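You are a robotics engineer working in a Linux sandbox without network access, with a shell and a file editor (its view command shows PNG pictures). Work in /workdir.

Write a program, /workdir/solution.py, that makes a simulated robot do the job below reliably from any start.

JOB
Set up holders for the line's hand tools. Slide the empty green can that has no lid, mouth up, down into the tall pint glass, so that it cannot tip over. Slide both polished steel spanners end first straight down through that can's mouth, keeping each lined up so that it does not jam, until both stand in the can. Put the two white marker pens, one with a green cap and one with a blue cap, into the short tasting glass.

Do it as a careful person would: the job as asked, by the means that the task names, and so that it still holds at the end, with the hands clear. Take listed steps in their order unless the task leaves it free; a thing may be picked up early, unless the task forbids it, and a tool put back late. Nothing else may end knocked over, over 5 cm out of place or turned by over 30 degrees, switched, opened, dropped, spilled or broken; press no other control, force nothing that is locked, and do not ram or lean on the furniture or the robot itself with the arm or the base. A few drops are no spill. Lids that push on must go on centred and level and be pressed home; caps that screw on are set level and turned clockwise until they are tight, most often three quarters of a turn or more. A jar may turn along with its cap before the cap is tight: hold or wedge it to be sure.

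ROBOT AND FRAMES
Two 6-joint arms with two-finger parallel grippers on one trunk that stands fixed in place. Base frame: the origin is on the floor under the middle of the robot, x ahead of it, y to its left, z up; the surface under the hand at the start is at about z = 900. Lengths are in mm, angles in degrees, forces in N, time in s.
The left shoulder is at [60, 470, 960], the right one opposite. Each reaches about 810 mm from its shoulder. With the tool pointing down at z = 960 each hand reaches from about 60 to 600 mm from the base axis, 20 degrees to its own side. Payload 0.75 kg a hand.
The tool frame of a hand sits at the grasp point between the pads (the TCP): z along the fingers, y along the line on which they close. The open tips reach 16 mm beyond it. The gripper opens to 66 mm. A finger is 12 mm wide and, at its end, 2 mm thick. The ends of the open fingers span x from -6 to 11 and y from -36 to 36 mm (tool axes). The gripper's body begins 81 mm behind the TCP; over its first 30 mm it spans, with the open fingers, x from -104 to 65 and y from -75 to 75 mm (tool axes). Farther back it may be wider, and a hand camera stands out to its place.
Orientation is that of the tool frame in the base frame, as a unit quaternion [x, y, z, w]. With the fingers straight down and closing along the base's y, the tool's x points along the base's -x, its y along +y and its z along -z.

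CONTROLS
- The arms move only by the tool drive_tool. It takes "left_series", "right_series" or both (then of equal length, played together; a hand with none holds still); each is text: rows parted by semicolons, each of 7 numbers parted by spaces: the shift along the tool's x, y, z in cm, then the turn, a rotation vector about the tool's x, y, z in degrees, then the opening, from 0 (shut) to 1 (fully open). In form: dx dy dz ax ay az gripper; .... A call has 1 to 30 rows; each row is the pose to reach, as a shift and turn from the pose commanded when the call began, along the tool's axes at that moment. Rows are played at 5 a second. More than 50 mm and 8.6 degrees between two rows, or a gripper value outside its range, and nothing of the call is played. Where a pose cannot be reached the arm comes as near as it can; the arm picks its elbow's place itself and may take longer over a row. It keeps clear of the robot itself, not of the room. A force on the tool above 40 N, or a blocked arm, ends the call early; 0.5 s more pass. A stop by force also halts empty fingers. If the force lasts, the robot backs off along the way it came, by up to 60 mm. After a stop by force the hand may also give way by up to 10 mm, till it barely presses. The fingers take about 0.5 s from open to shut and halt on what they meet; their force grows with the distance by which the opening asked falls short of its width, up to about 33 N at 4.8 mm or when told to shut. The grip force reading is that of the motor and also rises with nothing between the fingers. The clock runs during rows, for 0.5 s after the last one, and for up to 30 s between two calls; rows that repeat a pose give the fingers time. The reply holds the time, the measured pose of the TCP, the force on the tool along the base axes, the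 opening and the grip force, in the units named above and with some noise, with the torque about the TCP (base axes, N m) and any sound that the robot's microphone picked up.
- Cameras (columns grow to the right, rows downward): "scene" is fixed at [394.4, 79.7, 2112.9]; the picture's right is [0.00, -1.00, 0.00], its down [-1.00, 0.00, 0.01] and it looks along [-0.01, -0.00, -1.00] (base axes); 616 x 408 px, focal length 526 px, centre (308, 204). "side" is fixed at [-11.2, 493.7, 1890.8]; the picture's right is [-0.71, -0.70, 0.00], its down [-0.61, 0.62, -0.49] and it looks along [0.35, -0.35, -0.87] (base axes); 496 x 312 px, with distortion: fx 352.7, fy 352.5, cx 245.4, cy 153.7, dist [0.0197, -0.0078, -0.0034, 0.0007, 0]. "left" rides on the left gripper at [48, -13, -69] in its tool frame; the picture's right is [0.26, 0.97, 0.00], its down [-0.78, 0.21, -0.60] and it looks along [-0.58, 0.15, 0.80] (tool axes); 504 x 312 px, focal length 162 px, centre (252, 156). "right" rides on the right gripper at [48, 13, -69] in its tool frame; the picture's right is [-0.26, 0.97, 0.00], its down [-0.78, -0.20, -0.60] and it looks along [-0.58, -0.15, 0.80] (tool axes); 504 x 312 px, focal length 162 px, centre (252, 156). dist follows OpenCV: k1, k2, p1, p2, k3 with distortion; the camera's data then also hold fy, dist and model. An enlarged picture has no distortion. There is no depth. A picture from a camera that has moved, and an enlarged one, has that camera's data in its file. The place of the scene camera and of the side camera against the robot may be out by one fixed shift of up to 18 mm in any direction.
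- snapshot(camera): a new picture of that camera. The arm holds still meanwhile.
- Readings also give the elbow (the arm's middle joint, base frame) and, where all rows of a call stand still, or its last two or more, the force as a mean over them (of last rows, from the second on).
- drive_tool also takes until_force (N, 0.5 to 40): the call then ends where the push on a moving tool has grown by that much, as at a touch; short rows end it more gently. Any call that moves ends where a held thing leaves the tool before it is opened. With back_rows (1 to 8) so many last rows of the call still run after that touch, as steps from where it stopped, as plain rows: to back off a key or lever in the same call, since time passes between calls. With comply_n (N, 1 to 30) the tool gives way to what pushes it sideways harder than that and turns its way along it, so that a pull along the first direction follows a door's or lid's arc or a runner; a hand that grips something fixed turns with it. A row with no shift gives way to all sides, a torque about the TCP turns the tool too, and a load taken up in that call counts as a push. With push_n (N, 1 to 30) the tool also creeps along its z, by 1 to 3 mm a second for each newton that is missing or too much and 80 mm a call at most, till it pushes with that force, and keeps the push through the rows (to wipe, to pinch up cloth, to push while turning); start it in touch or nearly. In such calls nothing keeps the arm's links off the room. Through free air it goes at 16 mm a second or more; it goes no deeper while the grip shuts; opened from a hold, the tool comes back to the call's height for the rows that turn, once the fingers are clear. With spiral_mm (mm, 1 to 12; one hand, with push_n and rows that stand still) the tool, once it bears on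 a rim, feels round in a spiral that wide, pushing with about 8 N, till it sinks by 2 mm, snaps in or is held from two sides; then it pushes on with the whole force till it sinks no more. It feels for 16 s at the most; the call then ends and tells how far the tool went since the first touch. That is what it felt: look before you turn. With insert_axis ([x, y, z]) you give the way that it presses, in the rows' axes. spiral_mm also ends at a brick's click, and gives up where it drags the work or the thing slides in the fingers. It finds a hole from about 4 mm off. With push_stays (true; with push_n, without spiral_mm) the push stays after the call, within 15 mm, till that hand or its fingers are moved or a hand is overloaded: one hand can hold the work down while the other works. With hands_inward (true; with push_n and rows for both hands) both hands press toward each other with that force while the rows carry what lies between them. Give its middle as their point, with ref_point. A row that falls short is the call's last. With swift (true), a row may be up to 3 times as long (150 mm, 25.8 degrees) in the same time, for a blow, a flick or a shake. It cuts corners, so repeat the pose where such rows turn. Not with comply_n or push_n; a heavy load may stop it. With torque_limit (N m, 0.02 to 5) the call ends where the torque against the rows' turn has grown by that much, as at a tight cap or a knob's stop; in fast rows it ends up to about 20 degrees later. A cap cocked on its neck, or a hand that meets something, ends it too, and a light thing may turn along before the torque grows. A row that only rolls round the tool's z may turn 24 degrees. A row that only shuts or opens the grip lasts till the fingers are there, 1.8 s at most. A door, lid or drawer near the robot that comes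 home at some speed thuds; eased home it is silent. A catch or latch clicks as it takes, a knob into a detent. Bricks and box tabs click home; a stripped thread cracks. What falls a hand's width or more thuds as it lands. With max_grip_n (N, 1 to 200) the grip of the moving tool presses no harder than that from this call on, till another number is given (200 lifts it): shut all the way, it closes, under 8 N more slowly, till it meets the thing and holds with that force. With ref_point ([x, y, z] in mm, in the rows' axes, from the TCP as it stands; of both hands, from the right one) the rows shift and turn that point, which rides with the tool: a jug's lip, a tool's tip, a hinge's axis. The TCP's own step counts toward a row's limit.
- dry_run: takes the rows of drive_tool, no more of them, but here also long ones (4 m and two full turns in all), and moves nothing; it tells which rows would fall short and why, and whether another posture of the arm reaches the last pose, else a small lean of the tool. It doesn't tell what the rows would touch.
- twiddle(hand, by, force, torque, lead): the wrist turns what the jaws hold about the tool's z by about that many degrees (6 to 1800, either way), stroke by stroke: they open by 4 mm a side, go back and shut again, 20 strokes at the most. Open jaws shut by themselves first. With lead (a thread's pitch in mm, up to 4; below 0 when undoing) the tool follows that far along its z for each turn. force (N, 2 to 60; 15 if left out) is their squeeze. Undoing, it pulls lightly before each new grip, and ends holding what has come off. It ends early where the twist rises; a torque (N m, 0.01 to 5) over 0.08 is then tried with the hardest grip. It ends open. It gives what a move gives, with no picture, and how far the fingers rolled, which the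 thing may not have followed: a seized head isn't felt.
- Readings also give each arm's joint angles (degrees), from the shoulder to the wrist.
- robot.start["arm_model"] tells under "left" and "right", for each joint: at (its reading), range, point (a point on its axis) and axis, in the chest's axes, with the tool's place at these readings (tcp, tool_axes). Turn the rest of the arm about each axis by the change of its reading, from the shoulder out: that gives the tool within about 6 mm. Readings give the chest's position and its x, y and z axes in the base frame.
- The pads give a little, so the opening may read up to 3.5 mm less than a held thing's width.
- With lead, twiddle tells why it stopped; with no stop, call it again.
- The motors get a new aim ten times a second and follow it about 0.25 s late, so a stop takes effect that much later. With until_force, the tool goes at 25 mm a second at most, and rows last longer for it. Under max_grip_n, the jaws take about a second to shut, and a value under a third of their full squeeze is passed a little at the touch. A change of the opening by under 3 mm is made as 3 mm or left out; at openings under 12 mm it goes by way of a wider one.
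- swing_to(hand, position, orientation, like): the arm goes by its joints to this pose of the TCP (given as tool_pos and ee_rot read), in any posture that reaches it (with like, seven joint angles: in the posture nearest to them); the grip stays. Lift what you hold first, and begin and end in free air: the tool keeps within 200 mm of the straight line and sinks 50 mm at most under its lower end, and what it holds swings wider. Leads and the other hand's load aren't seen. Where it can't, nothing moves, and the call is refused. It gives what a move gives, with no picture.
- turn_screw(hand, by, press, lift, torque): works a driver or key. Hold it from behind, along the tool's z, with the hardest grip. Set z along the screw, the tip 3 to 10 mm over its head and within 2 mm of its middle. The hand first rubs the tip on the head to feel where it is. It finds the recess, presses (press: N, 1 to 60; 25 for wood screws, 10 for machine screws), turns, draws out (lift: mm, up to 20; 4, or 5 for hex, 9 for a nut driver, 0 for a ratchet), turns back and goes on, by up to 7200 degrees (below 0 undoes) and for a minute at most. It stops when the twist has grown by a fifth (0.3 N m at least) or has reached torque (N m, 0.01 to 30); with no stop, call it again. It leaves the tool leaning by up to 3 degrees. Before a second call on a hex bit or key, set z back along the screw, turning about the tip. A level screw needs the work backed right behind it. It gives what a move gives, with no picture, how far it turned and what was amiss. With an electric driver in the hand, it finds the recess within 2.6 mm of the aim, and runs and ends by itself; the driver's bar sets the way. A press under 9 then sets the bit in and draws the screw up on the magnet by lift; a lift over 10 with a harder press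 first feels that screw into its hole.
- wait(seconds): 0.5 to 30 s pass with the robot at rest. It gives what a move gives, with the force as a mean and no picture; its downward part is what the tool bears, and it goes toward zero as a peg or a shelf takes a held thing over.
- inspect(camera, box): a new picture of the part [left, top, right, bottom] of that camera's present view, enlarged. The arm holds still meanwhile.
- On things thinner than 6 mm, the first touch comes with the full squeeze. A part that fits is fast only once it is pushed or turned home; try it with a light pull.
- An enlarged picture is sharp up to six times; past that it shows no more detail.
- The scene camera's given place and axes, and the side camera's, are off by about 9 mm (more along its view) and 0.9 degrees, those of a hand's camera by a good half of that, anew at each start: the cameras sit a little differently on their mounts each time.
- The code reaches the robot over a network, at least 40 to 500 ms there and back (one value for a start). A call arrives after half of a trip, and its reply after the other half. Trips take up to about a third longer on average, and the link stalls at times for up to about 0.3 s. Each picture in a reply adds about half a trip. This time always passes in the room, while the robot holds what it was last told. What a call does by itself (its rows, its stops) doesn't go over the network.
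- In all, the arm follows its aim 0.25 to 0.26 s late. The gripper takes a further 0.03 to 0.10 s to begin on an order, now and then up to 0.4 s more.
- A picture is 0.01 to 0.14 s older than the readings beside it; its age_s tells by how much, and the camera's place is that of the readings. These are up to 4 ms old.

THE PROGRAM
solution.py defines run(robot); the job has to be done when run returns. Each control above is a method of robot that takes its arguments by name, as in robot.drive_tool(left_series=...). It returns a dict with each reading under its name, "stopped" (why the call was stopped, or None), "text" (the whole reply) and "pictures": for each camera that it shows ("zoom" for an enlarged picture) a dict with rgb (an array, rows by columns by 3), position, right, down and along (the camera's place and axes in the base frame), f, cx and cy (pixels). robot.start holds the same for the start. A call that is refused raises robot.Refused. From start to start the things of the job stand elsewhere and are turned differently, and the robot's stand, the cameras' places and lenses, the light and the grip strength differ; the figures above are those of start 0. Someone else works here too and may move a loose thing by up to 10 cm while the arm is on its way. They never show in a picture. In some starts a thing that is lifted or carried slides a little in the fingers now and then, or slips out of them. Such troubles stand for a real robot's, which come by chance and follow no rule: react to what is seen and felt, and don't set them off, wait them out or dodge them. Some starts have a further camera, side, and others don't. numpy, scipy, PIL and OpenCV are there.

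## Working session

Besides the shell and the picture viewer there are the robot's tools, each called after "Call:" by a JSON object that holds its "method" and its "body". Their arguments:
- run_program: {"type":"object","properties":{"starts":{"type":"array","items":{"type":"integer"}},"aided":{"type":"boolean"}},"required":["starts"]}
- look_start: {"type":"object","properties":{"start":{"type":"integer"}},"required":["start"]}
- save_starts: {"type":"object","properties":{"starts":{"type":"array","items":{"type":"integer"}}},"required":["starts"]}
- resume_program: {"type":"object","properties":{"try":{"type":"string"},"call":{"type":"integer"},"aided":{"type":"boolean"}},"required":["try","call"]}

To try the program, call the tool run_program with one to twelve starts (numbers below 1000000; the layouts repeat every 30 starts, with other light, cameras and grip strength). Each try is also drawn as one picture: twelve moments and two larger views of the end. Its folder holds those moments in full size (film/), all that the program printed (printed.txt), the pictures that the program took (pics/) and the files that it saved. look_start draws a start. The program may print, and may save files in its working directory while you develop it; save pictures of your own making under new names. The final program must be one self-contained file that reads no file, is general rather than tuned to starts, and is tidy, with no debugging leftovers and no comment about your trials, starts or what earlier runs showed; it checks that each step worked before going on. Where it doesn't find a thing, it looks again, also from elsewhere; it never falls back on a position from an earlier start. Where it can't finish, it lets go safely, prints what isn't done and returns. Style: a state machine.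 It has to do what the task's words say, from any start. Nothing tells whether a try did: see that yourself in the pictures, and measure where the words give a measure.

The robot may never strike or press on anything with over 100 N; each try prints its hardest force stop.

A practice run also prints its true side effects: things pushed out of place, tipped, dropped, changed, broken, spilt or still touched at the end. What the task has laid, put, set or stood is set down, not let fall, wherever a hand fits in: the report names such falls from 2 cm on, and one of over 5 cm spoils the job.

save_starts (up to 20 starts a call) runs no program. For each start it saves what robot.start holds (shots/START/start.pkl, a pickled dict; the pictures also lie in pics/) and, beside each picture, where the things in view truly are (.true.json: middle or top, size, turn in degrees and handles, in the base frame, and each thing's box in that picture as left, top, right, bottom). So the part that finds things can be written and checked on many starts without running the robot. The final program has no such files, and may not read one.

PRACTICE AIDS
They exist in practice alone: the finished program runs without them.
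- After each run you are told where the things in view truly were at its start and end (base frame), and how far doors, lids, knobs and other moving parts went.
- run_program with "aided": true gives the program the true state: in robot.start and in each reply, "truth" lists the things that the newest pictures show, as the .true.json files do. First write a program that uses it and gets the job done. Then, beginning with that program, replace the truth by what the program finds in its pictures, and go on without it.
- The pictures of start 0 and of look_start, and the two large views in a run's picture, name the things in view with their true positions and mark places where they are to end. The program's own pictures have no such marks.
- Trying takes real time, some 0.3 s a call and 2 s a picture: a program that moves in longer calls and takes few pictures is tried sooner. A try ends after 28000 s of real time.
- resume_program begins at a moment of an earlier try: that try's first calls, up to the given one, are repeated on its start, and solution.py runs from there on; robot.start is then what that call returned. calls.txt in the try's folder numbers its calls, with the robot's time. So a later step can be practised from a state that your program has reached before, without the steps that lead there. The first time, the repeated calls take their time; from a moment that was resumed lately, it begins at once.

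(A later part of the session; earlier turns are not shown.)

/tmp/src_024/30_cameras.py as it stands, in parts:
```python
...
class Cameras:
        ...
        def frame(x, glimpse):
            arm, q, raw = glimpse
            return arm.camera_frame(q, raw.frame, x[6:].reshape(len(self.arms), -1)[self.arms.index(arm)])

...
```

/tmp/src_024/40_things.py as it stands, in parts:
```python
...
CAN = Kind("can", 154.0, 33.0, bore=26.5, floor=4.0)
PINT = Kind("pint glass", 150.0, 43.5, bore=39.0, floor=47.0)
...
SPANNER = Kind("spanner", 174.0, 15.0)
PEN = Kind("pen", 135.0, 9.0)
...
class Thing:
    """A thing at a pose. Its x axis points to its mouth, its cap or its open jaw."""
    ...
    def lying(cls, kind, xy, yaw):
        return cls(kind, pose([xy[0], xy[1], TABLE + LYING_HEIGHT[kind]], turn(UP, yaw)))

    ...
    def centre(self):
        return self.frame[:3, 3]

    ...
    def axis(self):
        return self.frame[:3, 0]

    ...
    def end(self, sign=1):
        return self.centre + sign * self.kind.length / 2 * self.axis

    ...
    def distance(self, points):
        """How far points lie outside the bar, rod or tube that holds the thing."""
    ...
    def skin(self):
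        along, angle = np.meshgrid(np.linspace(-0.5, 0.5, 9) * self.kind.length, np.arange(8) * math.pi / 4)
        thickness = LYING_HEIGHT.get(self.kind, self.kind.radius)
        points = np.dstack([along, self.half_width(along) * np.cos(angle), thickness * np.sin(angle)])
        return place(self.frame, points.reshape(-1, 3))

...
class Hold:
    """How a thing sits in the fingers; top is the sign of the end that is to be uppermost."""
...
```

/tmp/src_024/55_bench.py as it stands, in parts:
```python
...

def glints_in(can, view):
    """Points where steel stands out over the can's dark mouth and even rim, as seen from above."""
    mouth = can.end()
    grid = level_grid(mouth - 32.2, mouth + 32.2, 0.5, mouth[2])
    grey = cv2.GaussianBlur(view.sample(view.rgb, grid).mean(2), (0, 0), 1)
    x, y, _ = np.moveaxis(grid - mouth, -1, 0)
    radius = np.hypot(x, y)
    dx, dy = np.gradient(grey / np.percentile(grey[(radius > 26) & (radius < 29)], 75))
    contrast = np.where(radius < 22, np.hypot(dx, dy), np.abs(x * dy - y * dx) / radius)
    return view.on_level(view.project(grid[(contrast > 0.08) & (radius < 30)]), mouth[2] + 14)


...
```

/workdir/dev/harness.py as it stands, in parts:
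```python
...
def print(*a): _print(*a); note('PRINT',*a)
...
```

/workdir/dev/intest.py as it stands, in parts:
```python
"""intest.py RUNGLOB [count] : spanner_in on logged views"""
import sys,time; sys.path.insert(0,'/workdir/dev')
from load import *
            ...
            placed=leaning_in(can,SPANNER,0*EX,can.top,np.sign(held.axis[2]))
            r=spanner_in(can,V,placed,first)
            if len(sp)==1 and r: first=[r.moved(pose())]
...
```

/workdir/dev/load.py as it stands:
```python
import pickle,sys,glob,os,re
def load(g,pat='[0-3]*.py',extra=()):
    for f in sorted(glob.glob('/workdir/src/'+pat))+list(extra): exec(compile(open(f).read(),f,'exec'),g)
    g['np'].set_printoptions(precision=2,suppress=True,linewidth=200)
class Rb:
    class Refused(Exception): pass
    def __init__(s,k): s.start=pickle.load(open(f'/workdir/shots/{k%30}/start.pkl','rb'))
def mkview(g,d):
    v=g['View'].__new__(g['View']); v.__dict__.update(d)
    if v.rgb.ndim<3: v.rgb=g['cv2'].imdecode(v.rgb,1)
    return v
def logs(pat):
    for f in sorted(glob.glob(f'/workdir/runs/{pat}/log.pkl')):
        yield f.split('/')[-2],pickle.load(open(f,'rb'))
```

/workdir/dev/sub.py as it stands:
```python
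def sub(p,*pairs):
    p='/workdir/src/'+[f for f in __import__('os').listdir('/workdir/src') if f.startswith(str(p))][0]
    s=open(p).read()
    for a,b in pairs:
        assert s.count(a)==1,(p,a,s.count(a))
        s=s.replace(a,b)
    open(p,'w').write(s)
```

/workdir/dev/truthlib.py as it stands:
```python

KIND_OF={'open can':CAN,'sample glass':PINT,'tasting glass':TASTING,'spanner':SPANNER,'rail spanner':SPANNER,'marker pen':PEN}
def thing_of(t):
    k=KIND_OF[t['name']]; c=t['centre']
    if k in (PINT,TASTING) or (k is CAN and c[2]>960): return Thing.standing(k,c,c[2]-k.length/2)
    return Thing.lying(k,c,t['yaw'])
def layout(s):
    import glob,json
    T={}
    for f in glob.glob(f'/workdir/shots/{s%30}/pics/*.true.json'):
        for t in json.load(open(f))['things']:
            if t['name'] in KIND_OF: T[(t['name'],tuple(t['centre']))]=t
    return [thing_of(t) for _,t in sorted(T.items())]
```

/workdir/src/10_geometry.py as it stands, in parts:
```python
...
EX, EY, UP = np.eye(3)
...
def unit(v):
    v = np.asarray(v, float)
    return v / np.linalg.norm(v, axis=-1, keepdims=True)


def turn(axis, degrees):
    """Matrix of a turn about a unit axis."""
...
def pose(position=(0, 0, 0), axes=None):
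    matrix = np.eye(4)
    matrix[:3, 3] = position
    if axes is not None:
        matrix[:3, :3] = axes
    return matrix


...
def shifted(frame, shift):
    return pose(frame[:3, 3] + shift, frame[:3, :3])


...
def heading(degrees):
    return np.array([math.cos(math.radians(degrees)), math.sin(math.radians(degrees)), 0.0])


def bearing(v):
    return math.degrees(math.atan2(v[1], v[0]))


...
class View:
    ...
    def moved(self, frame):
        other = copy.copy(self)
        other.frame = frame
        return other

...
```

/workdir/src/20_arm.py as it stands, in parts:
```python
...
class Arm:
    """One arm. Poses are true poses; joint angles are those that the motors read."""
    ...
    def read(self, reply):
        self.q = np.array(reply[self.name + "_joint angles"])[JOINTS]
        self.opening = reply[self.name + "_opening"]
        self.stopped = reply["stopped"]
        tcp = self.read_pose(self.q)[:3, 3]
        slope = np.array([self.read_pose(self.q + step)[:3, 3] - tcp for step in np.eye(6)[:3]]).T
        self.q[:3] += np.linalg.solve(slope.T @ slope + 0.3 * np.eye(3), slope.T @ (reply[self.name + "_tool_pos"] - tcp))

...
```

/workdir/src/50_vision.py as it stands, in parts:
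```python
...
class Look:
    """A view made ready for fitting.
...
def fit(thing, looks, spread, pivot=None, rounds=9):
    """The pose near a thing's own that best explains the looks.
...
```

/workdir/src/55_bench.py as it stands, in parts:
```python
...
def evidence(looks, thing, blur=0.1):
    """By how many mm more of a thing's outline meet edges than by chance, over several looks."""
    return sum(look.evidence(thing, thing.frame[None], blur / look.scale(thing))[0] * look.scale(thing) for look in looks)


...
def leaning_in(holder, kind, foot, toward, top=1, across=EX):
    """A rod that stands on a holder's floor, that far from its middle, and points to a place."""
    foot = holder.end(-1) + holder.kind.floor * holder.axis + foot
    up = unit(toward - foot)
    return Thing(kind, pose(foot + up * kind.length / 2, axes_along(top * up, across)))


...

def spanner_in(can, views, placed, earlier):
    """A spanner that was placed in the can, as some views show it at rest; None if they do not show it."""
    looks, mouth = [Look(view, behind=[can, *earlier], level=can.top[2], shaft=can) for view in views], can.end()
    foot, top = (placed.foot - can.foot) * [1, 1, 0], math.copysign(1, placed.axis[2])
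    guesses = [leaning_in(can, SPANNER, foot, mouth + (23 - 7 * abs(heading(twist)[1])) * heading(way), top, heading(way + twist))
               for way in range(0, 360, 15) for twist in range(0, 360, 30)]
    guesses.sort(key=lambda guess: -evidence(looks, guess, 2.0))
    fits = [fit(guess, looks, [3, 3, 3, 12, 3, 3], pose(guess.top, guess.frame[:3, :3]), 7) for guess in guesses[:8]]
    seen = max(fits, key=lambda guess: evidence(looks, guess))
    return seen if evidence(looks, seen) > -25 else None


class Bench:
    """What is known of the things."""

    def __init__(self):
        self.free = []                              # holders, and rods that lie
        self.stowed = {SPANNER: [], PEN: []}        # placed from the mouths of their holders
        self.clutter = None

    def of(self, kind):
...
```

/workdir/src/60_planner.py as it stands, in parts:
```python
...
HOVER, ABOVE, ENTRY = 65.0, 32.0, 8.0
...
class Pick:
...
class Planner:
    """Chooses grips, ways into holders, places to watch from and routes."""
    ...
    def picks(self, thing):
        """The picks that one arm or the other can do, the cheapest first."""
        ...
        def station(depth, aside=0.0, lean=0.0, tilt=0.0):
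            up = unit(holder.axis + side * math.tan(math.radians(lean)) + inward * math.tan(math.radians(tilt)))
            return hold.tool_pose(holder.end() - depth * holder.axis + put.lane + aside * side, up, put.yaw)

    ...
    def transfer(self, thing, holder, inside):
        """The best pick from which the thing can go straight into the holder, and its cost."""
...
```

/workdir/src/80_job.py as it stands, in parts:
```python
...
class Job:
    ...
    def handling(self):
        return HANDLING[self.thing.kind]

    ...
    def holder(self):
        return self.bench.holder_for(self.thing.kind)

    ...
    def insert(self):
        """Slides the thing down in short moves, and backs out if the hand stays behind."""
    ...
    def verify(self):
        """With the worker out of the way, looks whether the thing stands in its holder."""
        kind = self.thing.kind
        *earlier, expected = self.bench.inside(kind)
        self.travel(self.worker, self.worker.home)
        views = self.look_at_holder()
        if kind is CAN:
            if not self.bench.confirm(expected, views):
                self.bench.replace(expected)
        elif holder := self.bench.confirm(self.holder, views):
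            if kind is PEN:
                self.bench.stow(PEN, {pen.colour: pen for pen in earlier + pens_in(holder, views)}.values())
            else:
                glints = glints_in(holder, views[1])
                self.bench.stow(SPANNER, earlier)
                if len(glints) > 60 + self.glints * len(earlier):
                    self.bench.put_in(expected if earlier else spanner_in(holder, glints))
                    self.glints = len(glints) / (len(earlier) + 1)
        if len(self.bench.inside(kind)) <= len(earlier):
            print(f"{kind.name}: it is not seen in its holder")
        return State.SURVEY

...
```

View /workdir/view/a.png

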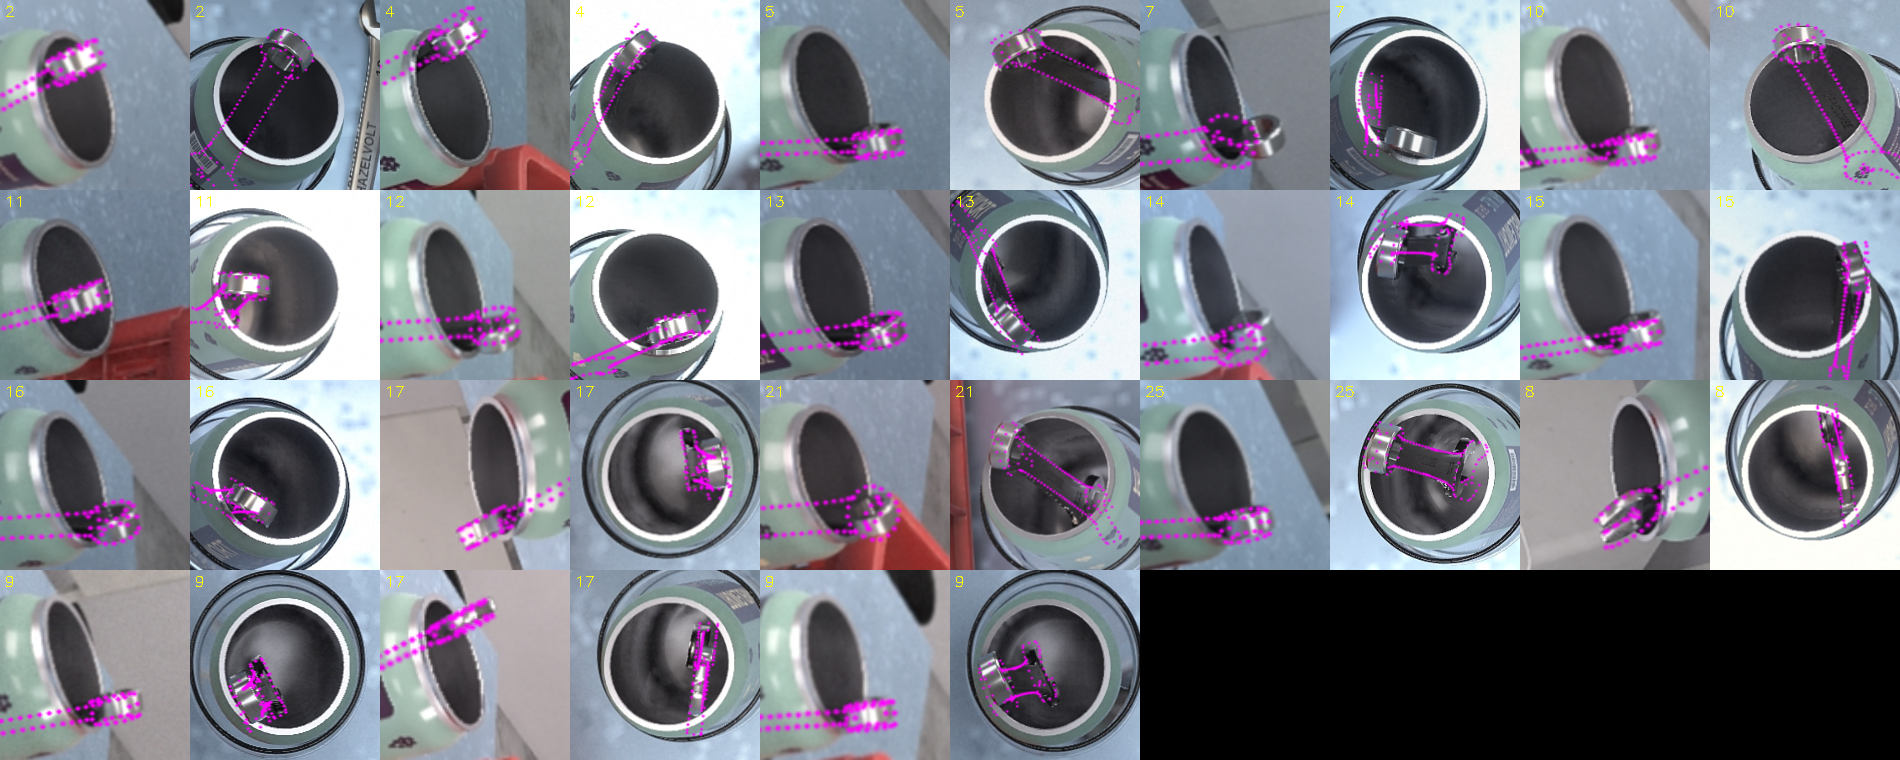

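```bash
cd /workdir && cat > /tmp/e.py <<'E'
import sys,re; sys.path.insert(0,'/workdir/dev')
from sub import sub
old=open('/tmp/src_024/55_bench.py').read()
gl=old[old.index('def glints_in'):old.index('def spanner_in')]
s=open('/workdir/src/55_bench.py').read()
a=s.index('def spanner_in'); b=s.index('class Bench:')
s=s[:a]+gl+'''def spanner_in(can, views, glints, placed):
    """How a spanner that was placed in the can has come to rest, by some views and the glints of its head."""
    looks = [Look(view, behind=[can], level=can.top[2], shaft=can) for view in views]
    foot, top = (placed.foot - can.foot) * [1, 1, 0], math.copysign(1, placed.axis[2])

    def support(guess, blur=0.1):
        return evidence(looks, guess, blur) + 0.1 * np.sum(guess.distance(glints) < 1.5)

    guesses = [leaning_in(can, SPANNER, foot, can.top + (23 - 7 * abs(heading(twist)[1])) * heading(way), top, heading(way + twist))
               for way in range(0, 360, 12) for twist in range(0, 360, 30)]
    guesses = sorted(guesses, key=lambda guess: -support(guess, 1.5))[:10]
    return max(guesses + [fit(guess, looks, [1.5, 2, 2, 10, 2, 2], pose(guess.top, guess.frame[:3, :3]), 7) for guess in guesses],
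               key=support)


'''+s[b:]
open('/workdir/src/55_bench.py','w').write(s)
sub(80,('spanner_in(holder, glints)','spanner_in(holder, views, glints, expected)'))
E
python3 /tmp/e.py; sed -i 's/r=spanner_in(can,V,placed,first)/r=spanner_in(can,V,glints_in(can,V[1]),placed)/' dev/intest.py; python3 dev/intest.py '02[345]*' 1
```

```text
023_start2 1 top-1 ev [20, 16] err [ 1. -1. -2.] head [-16. -11.  24.] foot [4. 5.] 0.3s
023_start4 1 top-1 ev [14, 6] err [-5. -3. -1.] head [-24.   8.  21.] foot [ 7. -1.] 0.3s
023_start5 1 top-1 ev [14, 32] err [-2. -1. -0.] head [25.  1. 23.] foot [-2. -3.] 0.3s
023_start7 1 top-1 ev [7, 18] err [ 0.  2. -1.] head [22. -4. 24.] foot [ 4. -4.] 0.4s
024_start10 1 top-1 ev [3, 20] err [ 4. -3. -2.] head [22. -1. 24.] foot [-3. -2.] 0.3s
024_start11 1 top-1 ev [28, 19] err [ 2.  1. -3.] head [  2. -20.  24.] foot [ 4. -1.] 0.4s
024_start12 1 top-1 ev [7, 28] err [ 3. -5. -3.] head [23. -5. 25.] foot [-6.  4.] 0.3s
024_start13 1 top-1 ev [14, 23] err [-1. -3. -0.] head [24.  4. 23.] foot [ 3. -1.] 0.4s
024_start14 1 top-1 ev [2, 25] err [ 1. -0. -2.] head [ 17. -12.  24.] foot [3. 1.] 0.4s
024_start15 1 top-1 ev [6, 10] err [-1.  4.  0.] head [24. -0. 23.] foot [ 9. -7.] 0.3s
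024_start16 1 top-1 ev [12, 18] err [ 4. -0. -2.] head [21. -8. 24.] foot [-1. -2.] 0.4s
024_start17 1 top-1 ev [17, 35] err [-1. -1. -0.] head [-25.   7.  21.] foot [ 5. -4.] 0.4s
024_start21 1 top-1 ev [7, 15] err [ 3. -2. -1.] head [20. -5. 23.] foot [-1. -4.] 0.3s
024_start25 1 top-1 ev [8, 32] err [-1. -0.  0.] head [21. -6. 22.] foot [5. 2.] 0.4s
024_start8 1 top+1 ev [11, 35] err [-2. -4.  1.] head [-20.   5.  21.] foot [8. 3.] 0.4s
024_start9 1 top-1 ev [6, 30] err [-2.  0.  1.] head [22.  9. 21.] foot [8. 1.] 0.4s
025_start17 1 top+1 ev [3, 37] err [ 7.  3. -2.] head [-19.  -4.  24.] foot [ 2. -3.] 0.4s
025_start9 1 top-1 ev [9, 27] err [ 3. -3. -2.] head [23. -4. 23.] foot [-1. -0.] 0.3s
```

View /workdir/view/a.png

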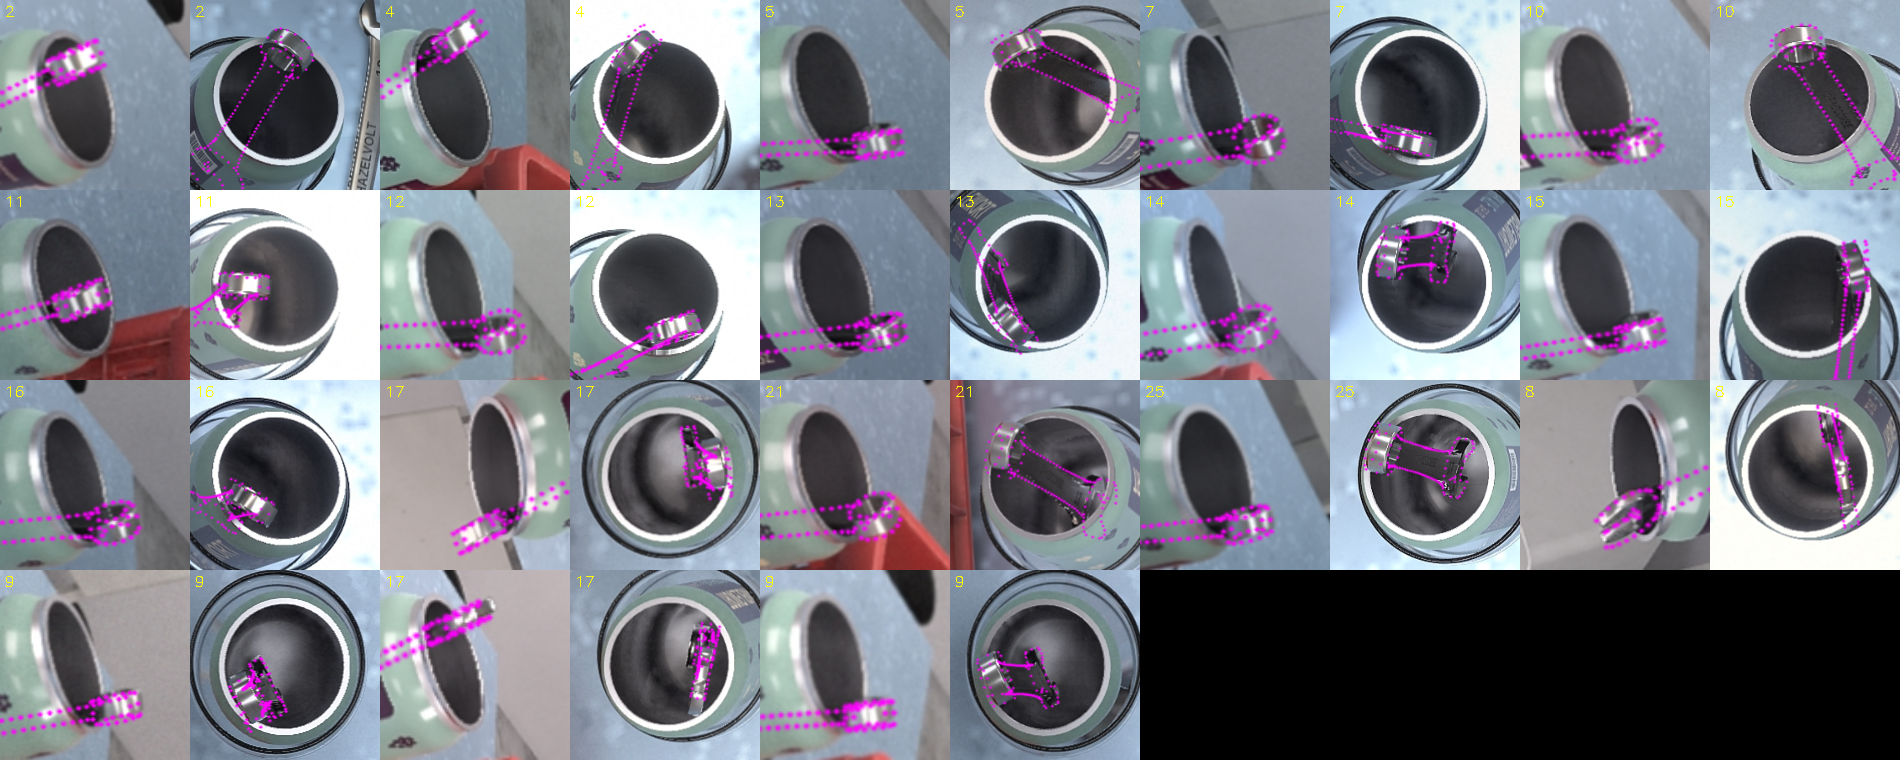

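```bash
cd /workdir && cat > /tmp/e.py <<'E'
import sys,re; sys.path.insert(0,'/workdir/dev')
from sub import sub
sub(55,('0.1 * np.sum(guess.distance','0.05 * np.sum(guess.distance'))
sub(60,('''    stance: tuple       # of the first in its holder: how far its foot is set aside, and its lean to that side
    lanes: tuple        # how far from the holder's axis the second may go down
''','''    stance: tuple = (0, 0)  # of the first in its holder: how far its foot is set aside, and its lean to that side
    lanes: tuple = ()       # how far from the holder's axis the second may go down
    spread: float = 0.0     # how much farther out its foot goes on the way
'''),
('4.5, 0.02, (0, 0), ())','4.5, 0.02)'),('(8, 4.5), (6, 11))','(-3, 8.5), (6, 11), 8)'),
('''        side = heading(put.yaw + (90 * arm.side if kind is PEN else 0))
        aside, lean = (0, 0) if inside else handling.stance
''','''        side = unit(put.lane) if inside else heading(put.yaw + (90 * arm.side if kind is PEN else 0))
'''),
('''        dip = kind.radius''','''        aside, lean = handling.stance
        if inside:
            widest = np.linalg.norm((hold.thing.moved(station(0)).skin() - holder.end())[:, :2], axis=1).max()
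            aside = np.clip(holder.kind.bore + 3 - widest, 0, handling.spread)
            lean = -math.degrees(aside / floor)
        dip = kind.radius'''),
('station(0.45 * floor, aside / 2)]','station(0.45 * floor, aside / 2, lean / 2)]'),
('''they come over its neck."""
    if can.upright:
        fronts, beyond = [(abs(off) / 30, heading(bearing(-inward) + off)) for off in range(-45, 46, 15)], 31
    else:
        fronts, beyond = [(0.0, -UP)], 27
    for (dislike, front), side, pitch in itertools.product(fronts, (1, 0), (74, 82, 90, 98)):''',
'''they come over an end."""
    if can.upright:
        fronts = [(abs(off) / 30, heading(bearing(-inward) + off)) for off in range(-45, 46, 15)]
        beyond, ends = 31, [(0, 48)]
    else:
        fronts = [(abs(off) / 4, turn(can.axis, off) @ -UP) for off in (0, -6, 6)]
        beyond, ends = 26, [(0, 44), (1, 33), (4, -144)]
    for (dislike, front), (detour, slide), side, pitch in itertools.product(fronts, ends, (1, 0), (74, 82, 90, 98)):'''),
('''        near = shifted(grasp, 48 * can.axis)
        yield Pick(dislike + (1 - side) * 2 + ((pitch - 86) / 10) ** 2, [shifted(near, -85 * front), near, grasp],
                   shifted(grasp, HOVER * UP), 66.0, Hold(can, grasp, 1))''',
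'''        near = shifted(grasp, slide * can.axis)
        yield Pick(dislike + detour + (1 - side) * 2 + ((pitch - 86) / 10) ** 2, [shifted(near, -(85 if can.upright else 70) * front), near, grasp],
                   shifted(grasp, HOVER * UP), 66.0, Hold(can, grasp, 1))'''),
('for at in (near, grasp)])','for at in np.linspace(near, grasp, 6)])'))
E
python3 /tmp/e.py;  python3 dev/intest.py '02[345]*' 1 | cut -d' ' -f1,3- | cut -c1-90 | sed 's/  */ /g' | awk '{print $1,$7,$8,$9,$10}' | tr '\n' ';'
cat > dev/lietest.py <<'E'
import sys,time; sys.path.insert(0,'/workdir/dev')
from load import *
load(globals(),pat='[0-6]*.py',extra=['/workdir/dev/truthlib.py'])
class B:
    def risk(s,p): return 0
rng=np.random.default_rng(1); ok=n=0
for s in range(30):
    r=Rb(s); arms=[Arm(r,'left'),Arm(r,'right')]; b=B(); T=layout(s); P=Planner(arms,b); o=f'{s:2d}'; t0=time.time()
    pint=[t for t in T if t.kind is PINT][0]; can=[t for t in T if t.kind is CAN][0]; T.remove(can)
    for k in range(3):
        while True:
            yaw=rng.uniform(0,360); c=Thing.lying(CAN,can.centre+100*heading(yaw)+rng.normal(size=3)*45,yaw)
            if min(c.distance(t.skin()).min() for t in T)>1 and c.skin()[:,0].min()>can.centre[0]-170: break
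        b.things=T+[c]; pick,cost=P.transfer(c,pint,[]); n+=1; ok+=pick is not None
        o+=f' | {c.centre[:2].round()} {yaw:.0f} '+(f'NONE({len(list(P.picks(c)))})' if pick is None else f'{pick.arm.name[0]} {pick.cost:.0f}/{cost:.0f} s{(pick.way[1]-pick.way[2])[:3,3]@c.axis:.0f}')
    print(o,flush=True)
print(ok,n)
E
python3 dev/lietest.py
```

```text
023_start2 [ 1. -1. -2.];023_start4 [-5. -3. -1.] head;023_start5 [-2. -1. -0.] head;023_start7 [ 6. 9. -1.];024_start10 [ 1. -3. -0.];024_start11 [ 2. 1. -3.];024_start12 [ 3. -5. -3.];024_start13 [-1. -3. -0.] head;024_start14 [ 1. -0. -2.];024_start15 [ 0. -3. 1.];024_start16 [ 4. -0. -2.];024_start17 [-1. -1. -0.] head;024_start21 [ 3. -2. -1.];024_start25 [-1. -0. 0.] head;024_start8 [-2. -4. 1.] head;024_start9 [-2. 0. 1.] head;025_start17 [ 1. -2. 2.];025_start9 [ 3. -2. -1.]; 0 | [416. 155.] 184 l 0/1 s44 | [461. 216.] 112 l 1/2 s44 | [397. 119.] 198 l 0/1 s44
 1 | [324. 107.] 119 l 1/2 s44 | [391.   9.] 346 NONE(0) | [488. -28.] 280 NONE(10)
 2 | [534.  20.] 295 NONE(0) | [462.  41.] 289 NONE(0) | [411. 205.] 101 l 3/4 s44
 3 | [578.  71.] 347 NONE(0) | [414.  97.] 152 l 0/1 s44 | [490. -15.] 331 NONE(0)
 4 | [533. 124.] 88 l 1/4 s44 | [501. 228.] 114 l 3/5 s33 | [469. 133.] 155 NONE(0)
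 5 | [286.   3.] 123 l 2/2 s44 | [322.  28.] 88 l 2/2 s33 | [256. -40.] 152 l 0/1 s44
 6 | [345. -12.] 176 l 0/1 s44 | [502.  35.] 339 NONE(0) | [287. -95.] 181 NONE(48)
 7 | [568. -73.] 326 NONE(0) | [485. -91.] 306 NONE(0) | [421.  80.] 131 l 2/3 s44
 8 | [489. -28.] 202 NONE(24) | [646.   0.] 12 NONE(0) | [670.  49.] 52 NONE(0)
 9 | [502.  19.] 17 NONE(0) | [538.  83.] 43 NONE(0) | [354.  75.] 155 l 5/6 s-144
10 | [460.  35.] 7 NONE(0) | [300.  49.] 122 l 2/3 s44 | [476. -33.] 33 NONE(0)
11 | [357.  39.] 198 l 0/1 s44 | [334. 121.] 139 l 0/1 s44 | [384.  36.] 144 l 0/1 s44
12 | [391.  40.] 230 l 4/5 s44 | [423. 216.] 98 NONE(0) | [412. 112.] 172 NONE(0)
13 | [405.  81.] 179 l 2/3 s33 | [485. -22.] 298 NONE(0) | [423. 110.] 196 l 1/1 s44
14 | [573.  -4.] 249 NONE(0) | [542. 216.] 139 l 1/1 s44 | [523. 240.] 98 l 6/8 s33
15 | [530.  17.] 351 NONE(0) | [445. -57.] 33 NONE(0) | [ 459. -136.] 312 NONE(0)
16 | [571. 105.] 347 NONE(0) | [592. 113.] 7 NONE(0) | [450. -97.] 280 NONE(48)
17 | [411. 183.] 60 l 4/7 s44 | [553. -76.] 269 NONE(4) | [462. 135.] 118 l 0/3 s44
18 | [334. -61.] 194 NONE(60) | [341. 101.] 153 l 4/5 s-144 | [345. -49.] 180 l 2/3 s44
19 | [ 550. -117.] 340 NONE(0) | [ 620. -102.] 298 NONE(0) | [585. -60.] 243 NONE(0)
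20 | [352. -50.] 181 l 2/3 s44 | [431.  81.] 26 l 6/8 s44 | [469. -94.] 300 NONE(32)
21 | [483.  21.] 195 NONE(0) | [616. -69.] 314 NONE(0) | [ 627. -140.] 329 NONE(0)
22 | [438. -37.] 299 NONE(24) | [361.  88.] 141 l 3/4 s33 | [302.  -0.] 121 l 2/3 s44
23 | [583. -36.] 30 NONE(0) | [647. -53.] 326 NONE(0) | [508. 122.] 76 NONE(0)
24 | [347. 117.] 189 l 0/1 s44 | [434. 124.] 106 l 8/9 s-144 | [402. 104.] 196 l 0/1 s44
25 | [ 443. -119.] 319 r 3/10 s44 | [ 487. -162.] 263 NONE(6) | [519. -80.] 341 NONE(0)
26 | [401. -38.] 278 NONE(18) | [404. -79.] 259 NONE(4) | [502.  94.] 50 NONE(0)
27 | [514. -63.] 298 NONE(0) | [534.  -1.] 40 NONE(0) | [ 499. -147.] 271 NONE(0)
28 | [ 528. -135.] 314 NONE(0) | [ 561. -153.] 329 NONE(0) | [ 520. -117.] 321 NONE(0)
29 | [410.  24.] 259 NONE(28) | [365. -76.] 243 NONE(7) | [519.  52.] 320 NONE(0)
35 90
```

```bash
cd /workdir && wc -l src/*.py && ls dev runs | head -100
```

```text
   15 src/00_head.py
  145 src/10_geometry.py
  244 src/20_arm.py
  187 src/30_cameras.py
  151 src/40_things.py
  255 src/50_vision.py
  228 src/55_bench.py
  267 src/60_planner.py
  374 src/80_job.py
 1866 total
dev:
ba.py
base0.py
build.sh
cal.py
caltest.py
draw.py
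dyn.py
findtest.py
fitbox.py
harness.py
heldtest.py
intest.py
lag.py
lg.sh
lietest.py
load.py
mk.sh
mkcal.py
mont.py
ortho.py
ov.py
plantest.py
rep.py
rest.py
shots.py
show.py
spot.py
sub.py
summ.py
tex.py
truthlib.py

runs:
003_start0
004_start0
005_start0
005_start1
005_start2
006_start0
006_start6
007_start0
008_start0
009_start0
010_start0
010_start8
011_start6
012_start6
013_start6
014_start6
015_start6
016_start6
017_start6
018_start0
018_start6
019_start1
019_start3
019_start8
020_start3
021_start3
022_start3
023_start2
023_start4
023_start5
023_start7
024_start10
024_start11
024_start12
024_start13
024_start14
024_start15
024_start16
024_start17
024_start21
024_start25
024_start8
024_start9
025_start11
025_start17
025_start9
```

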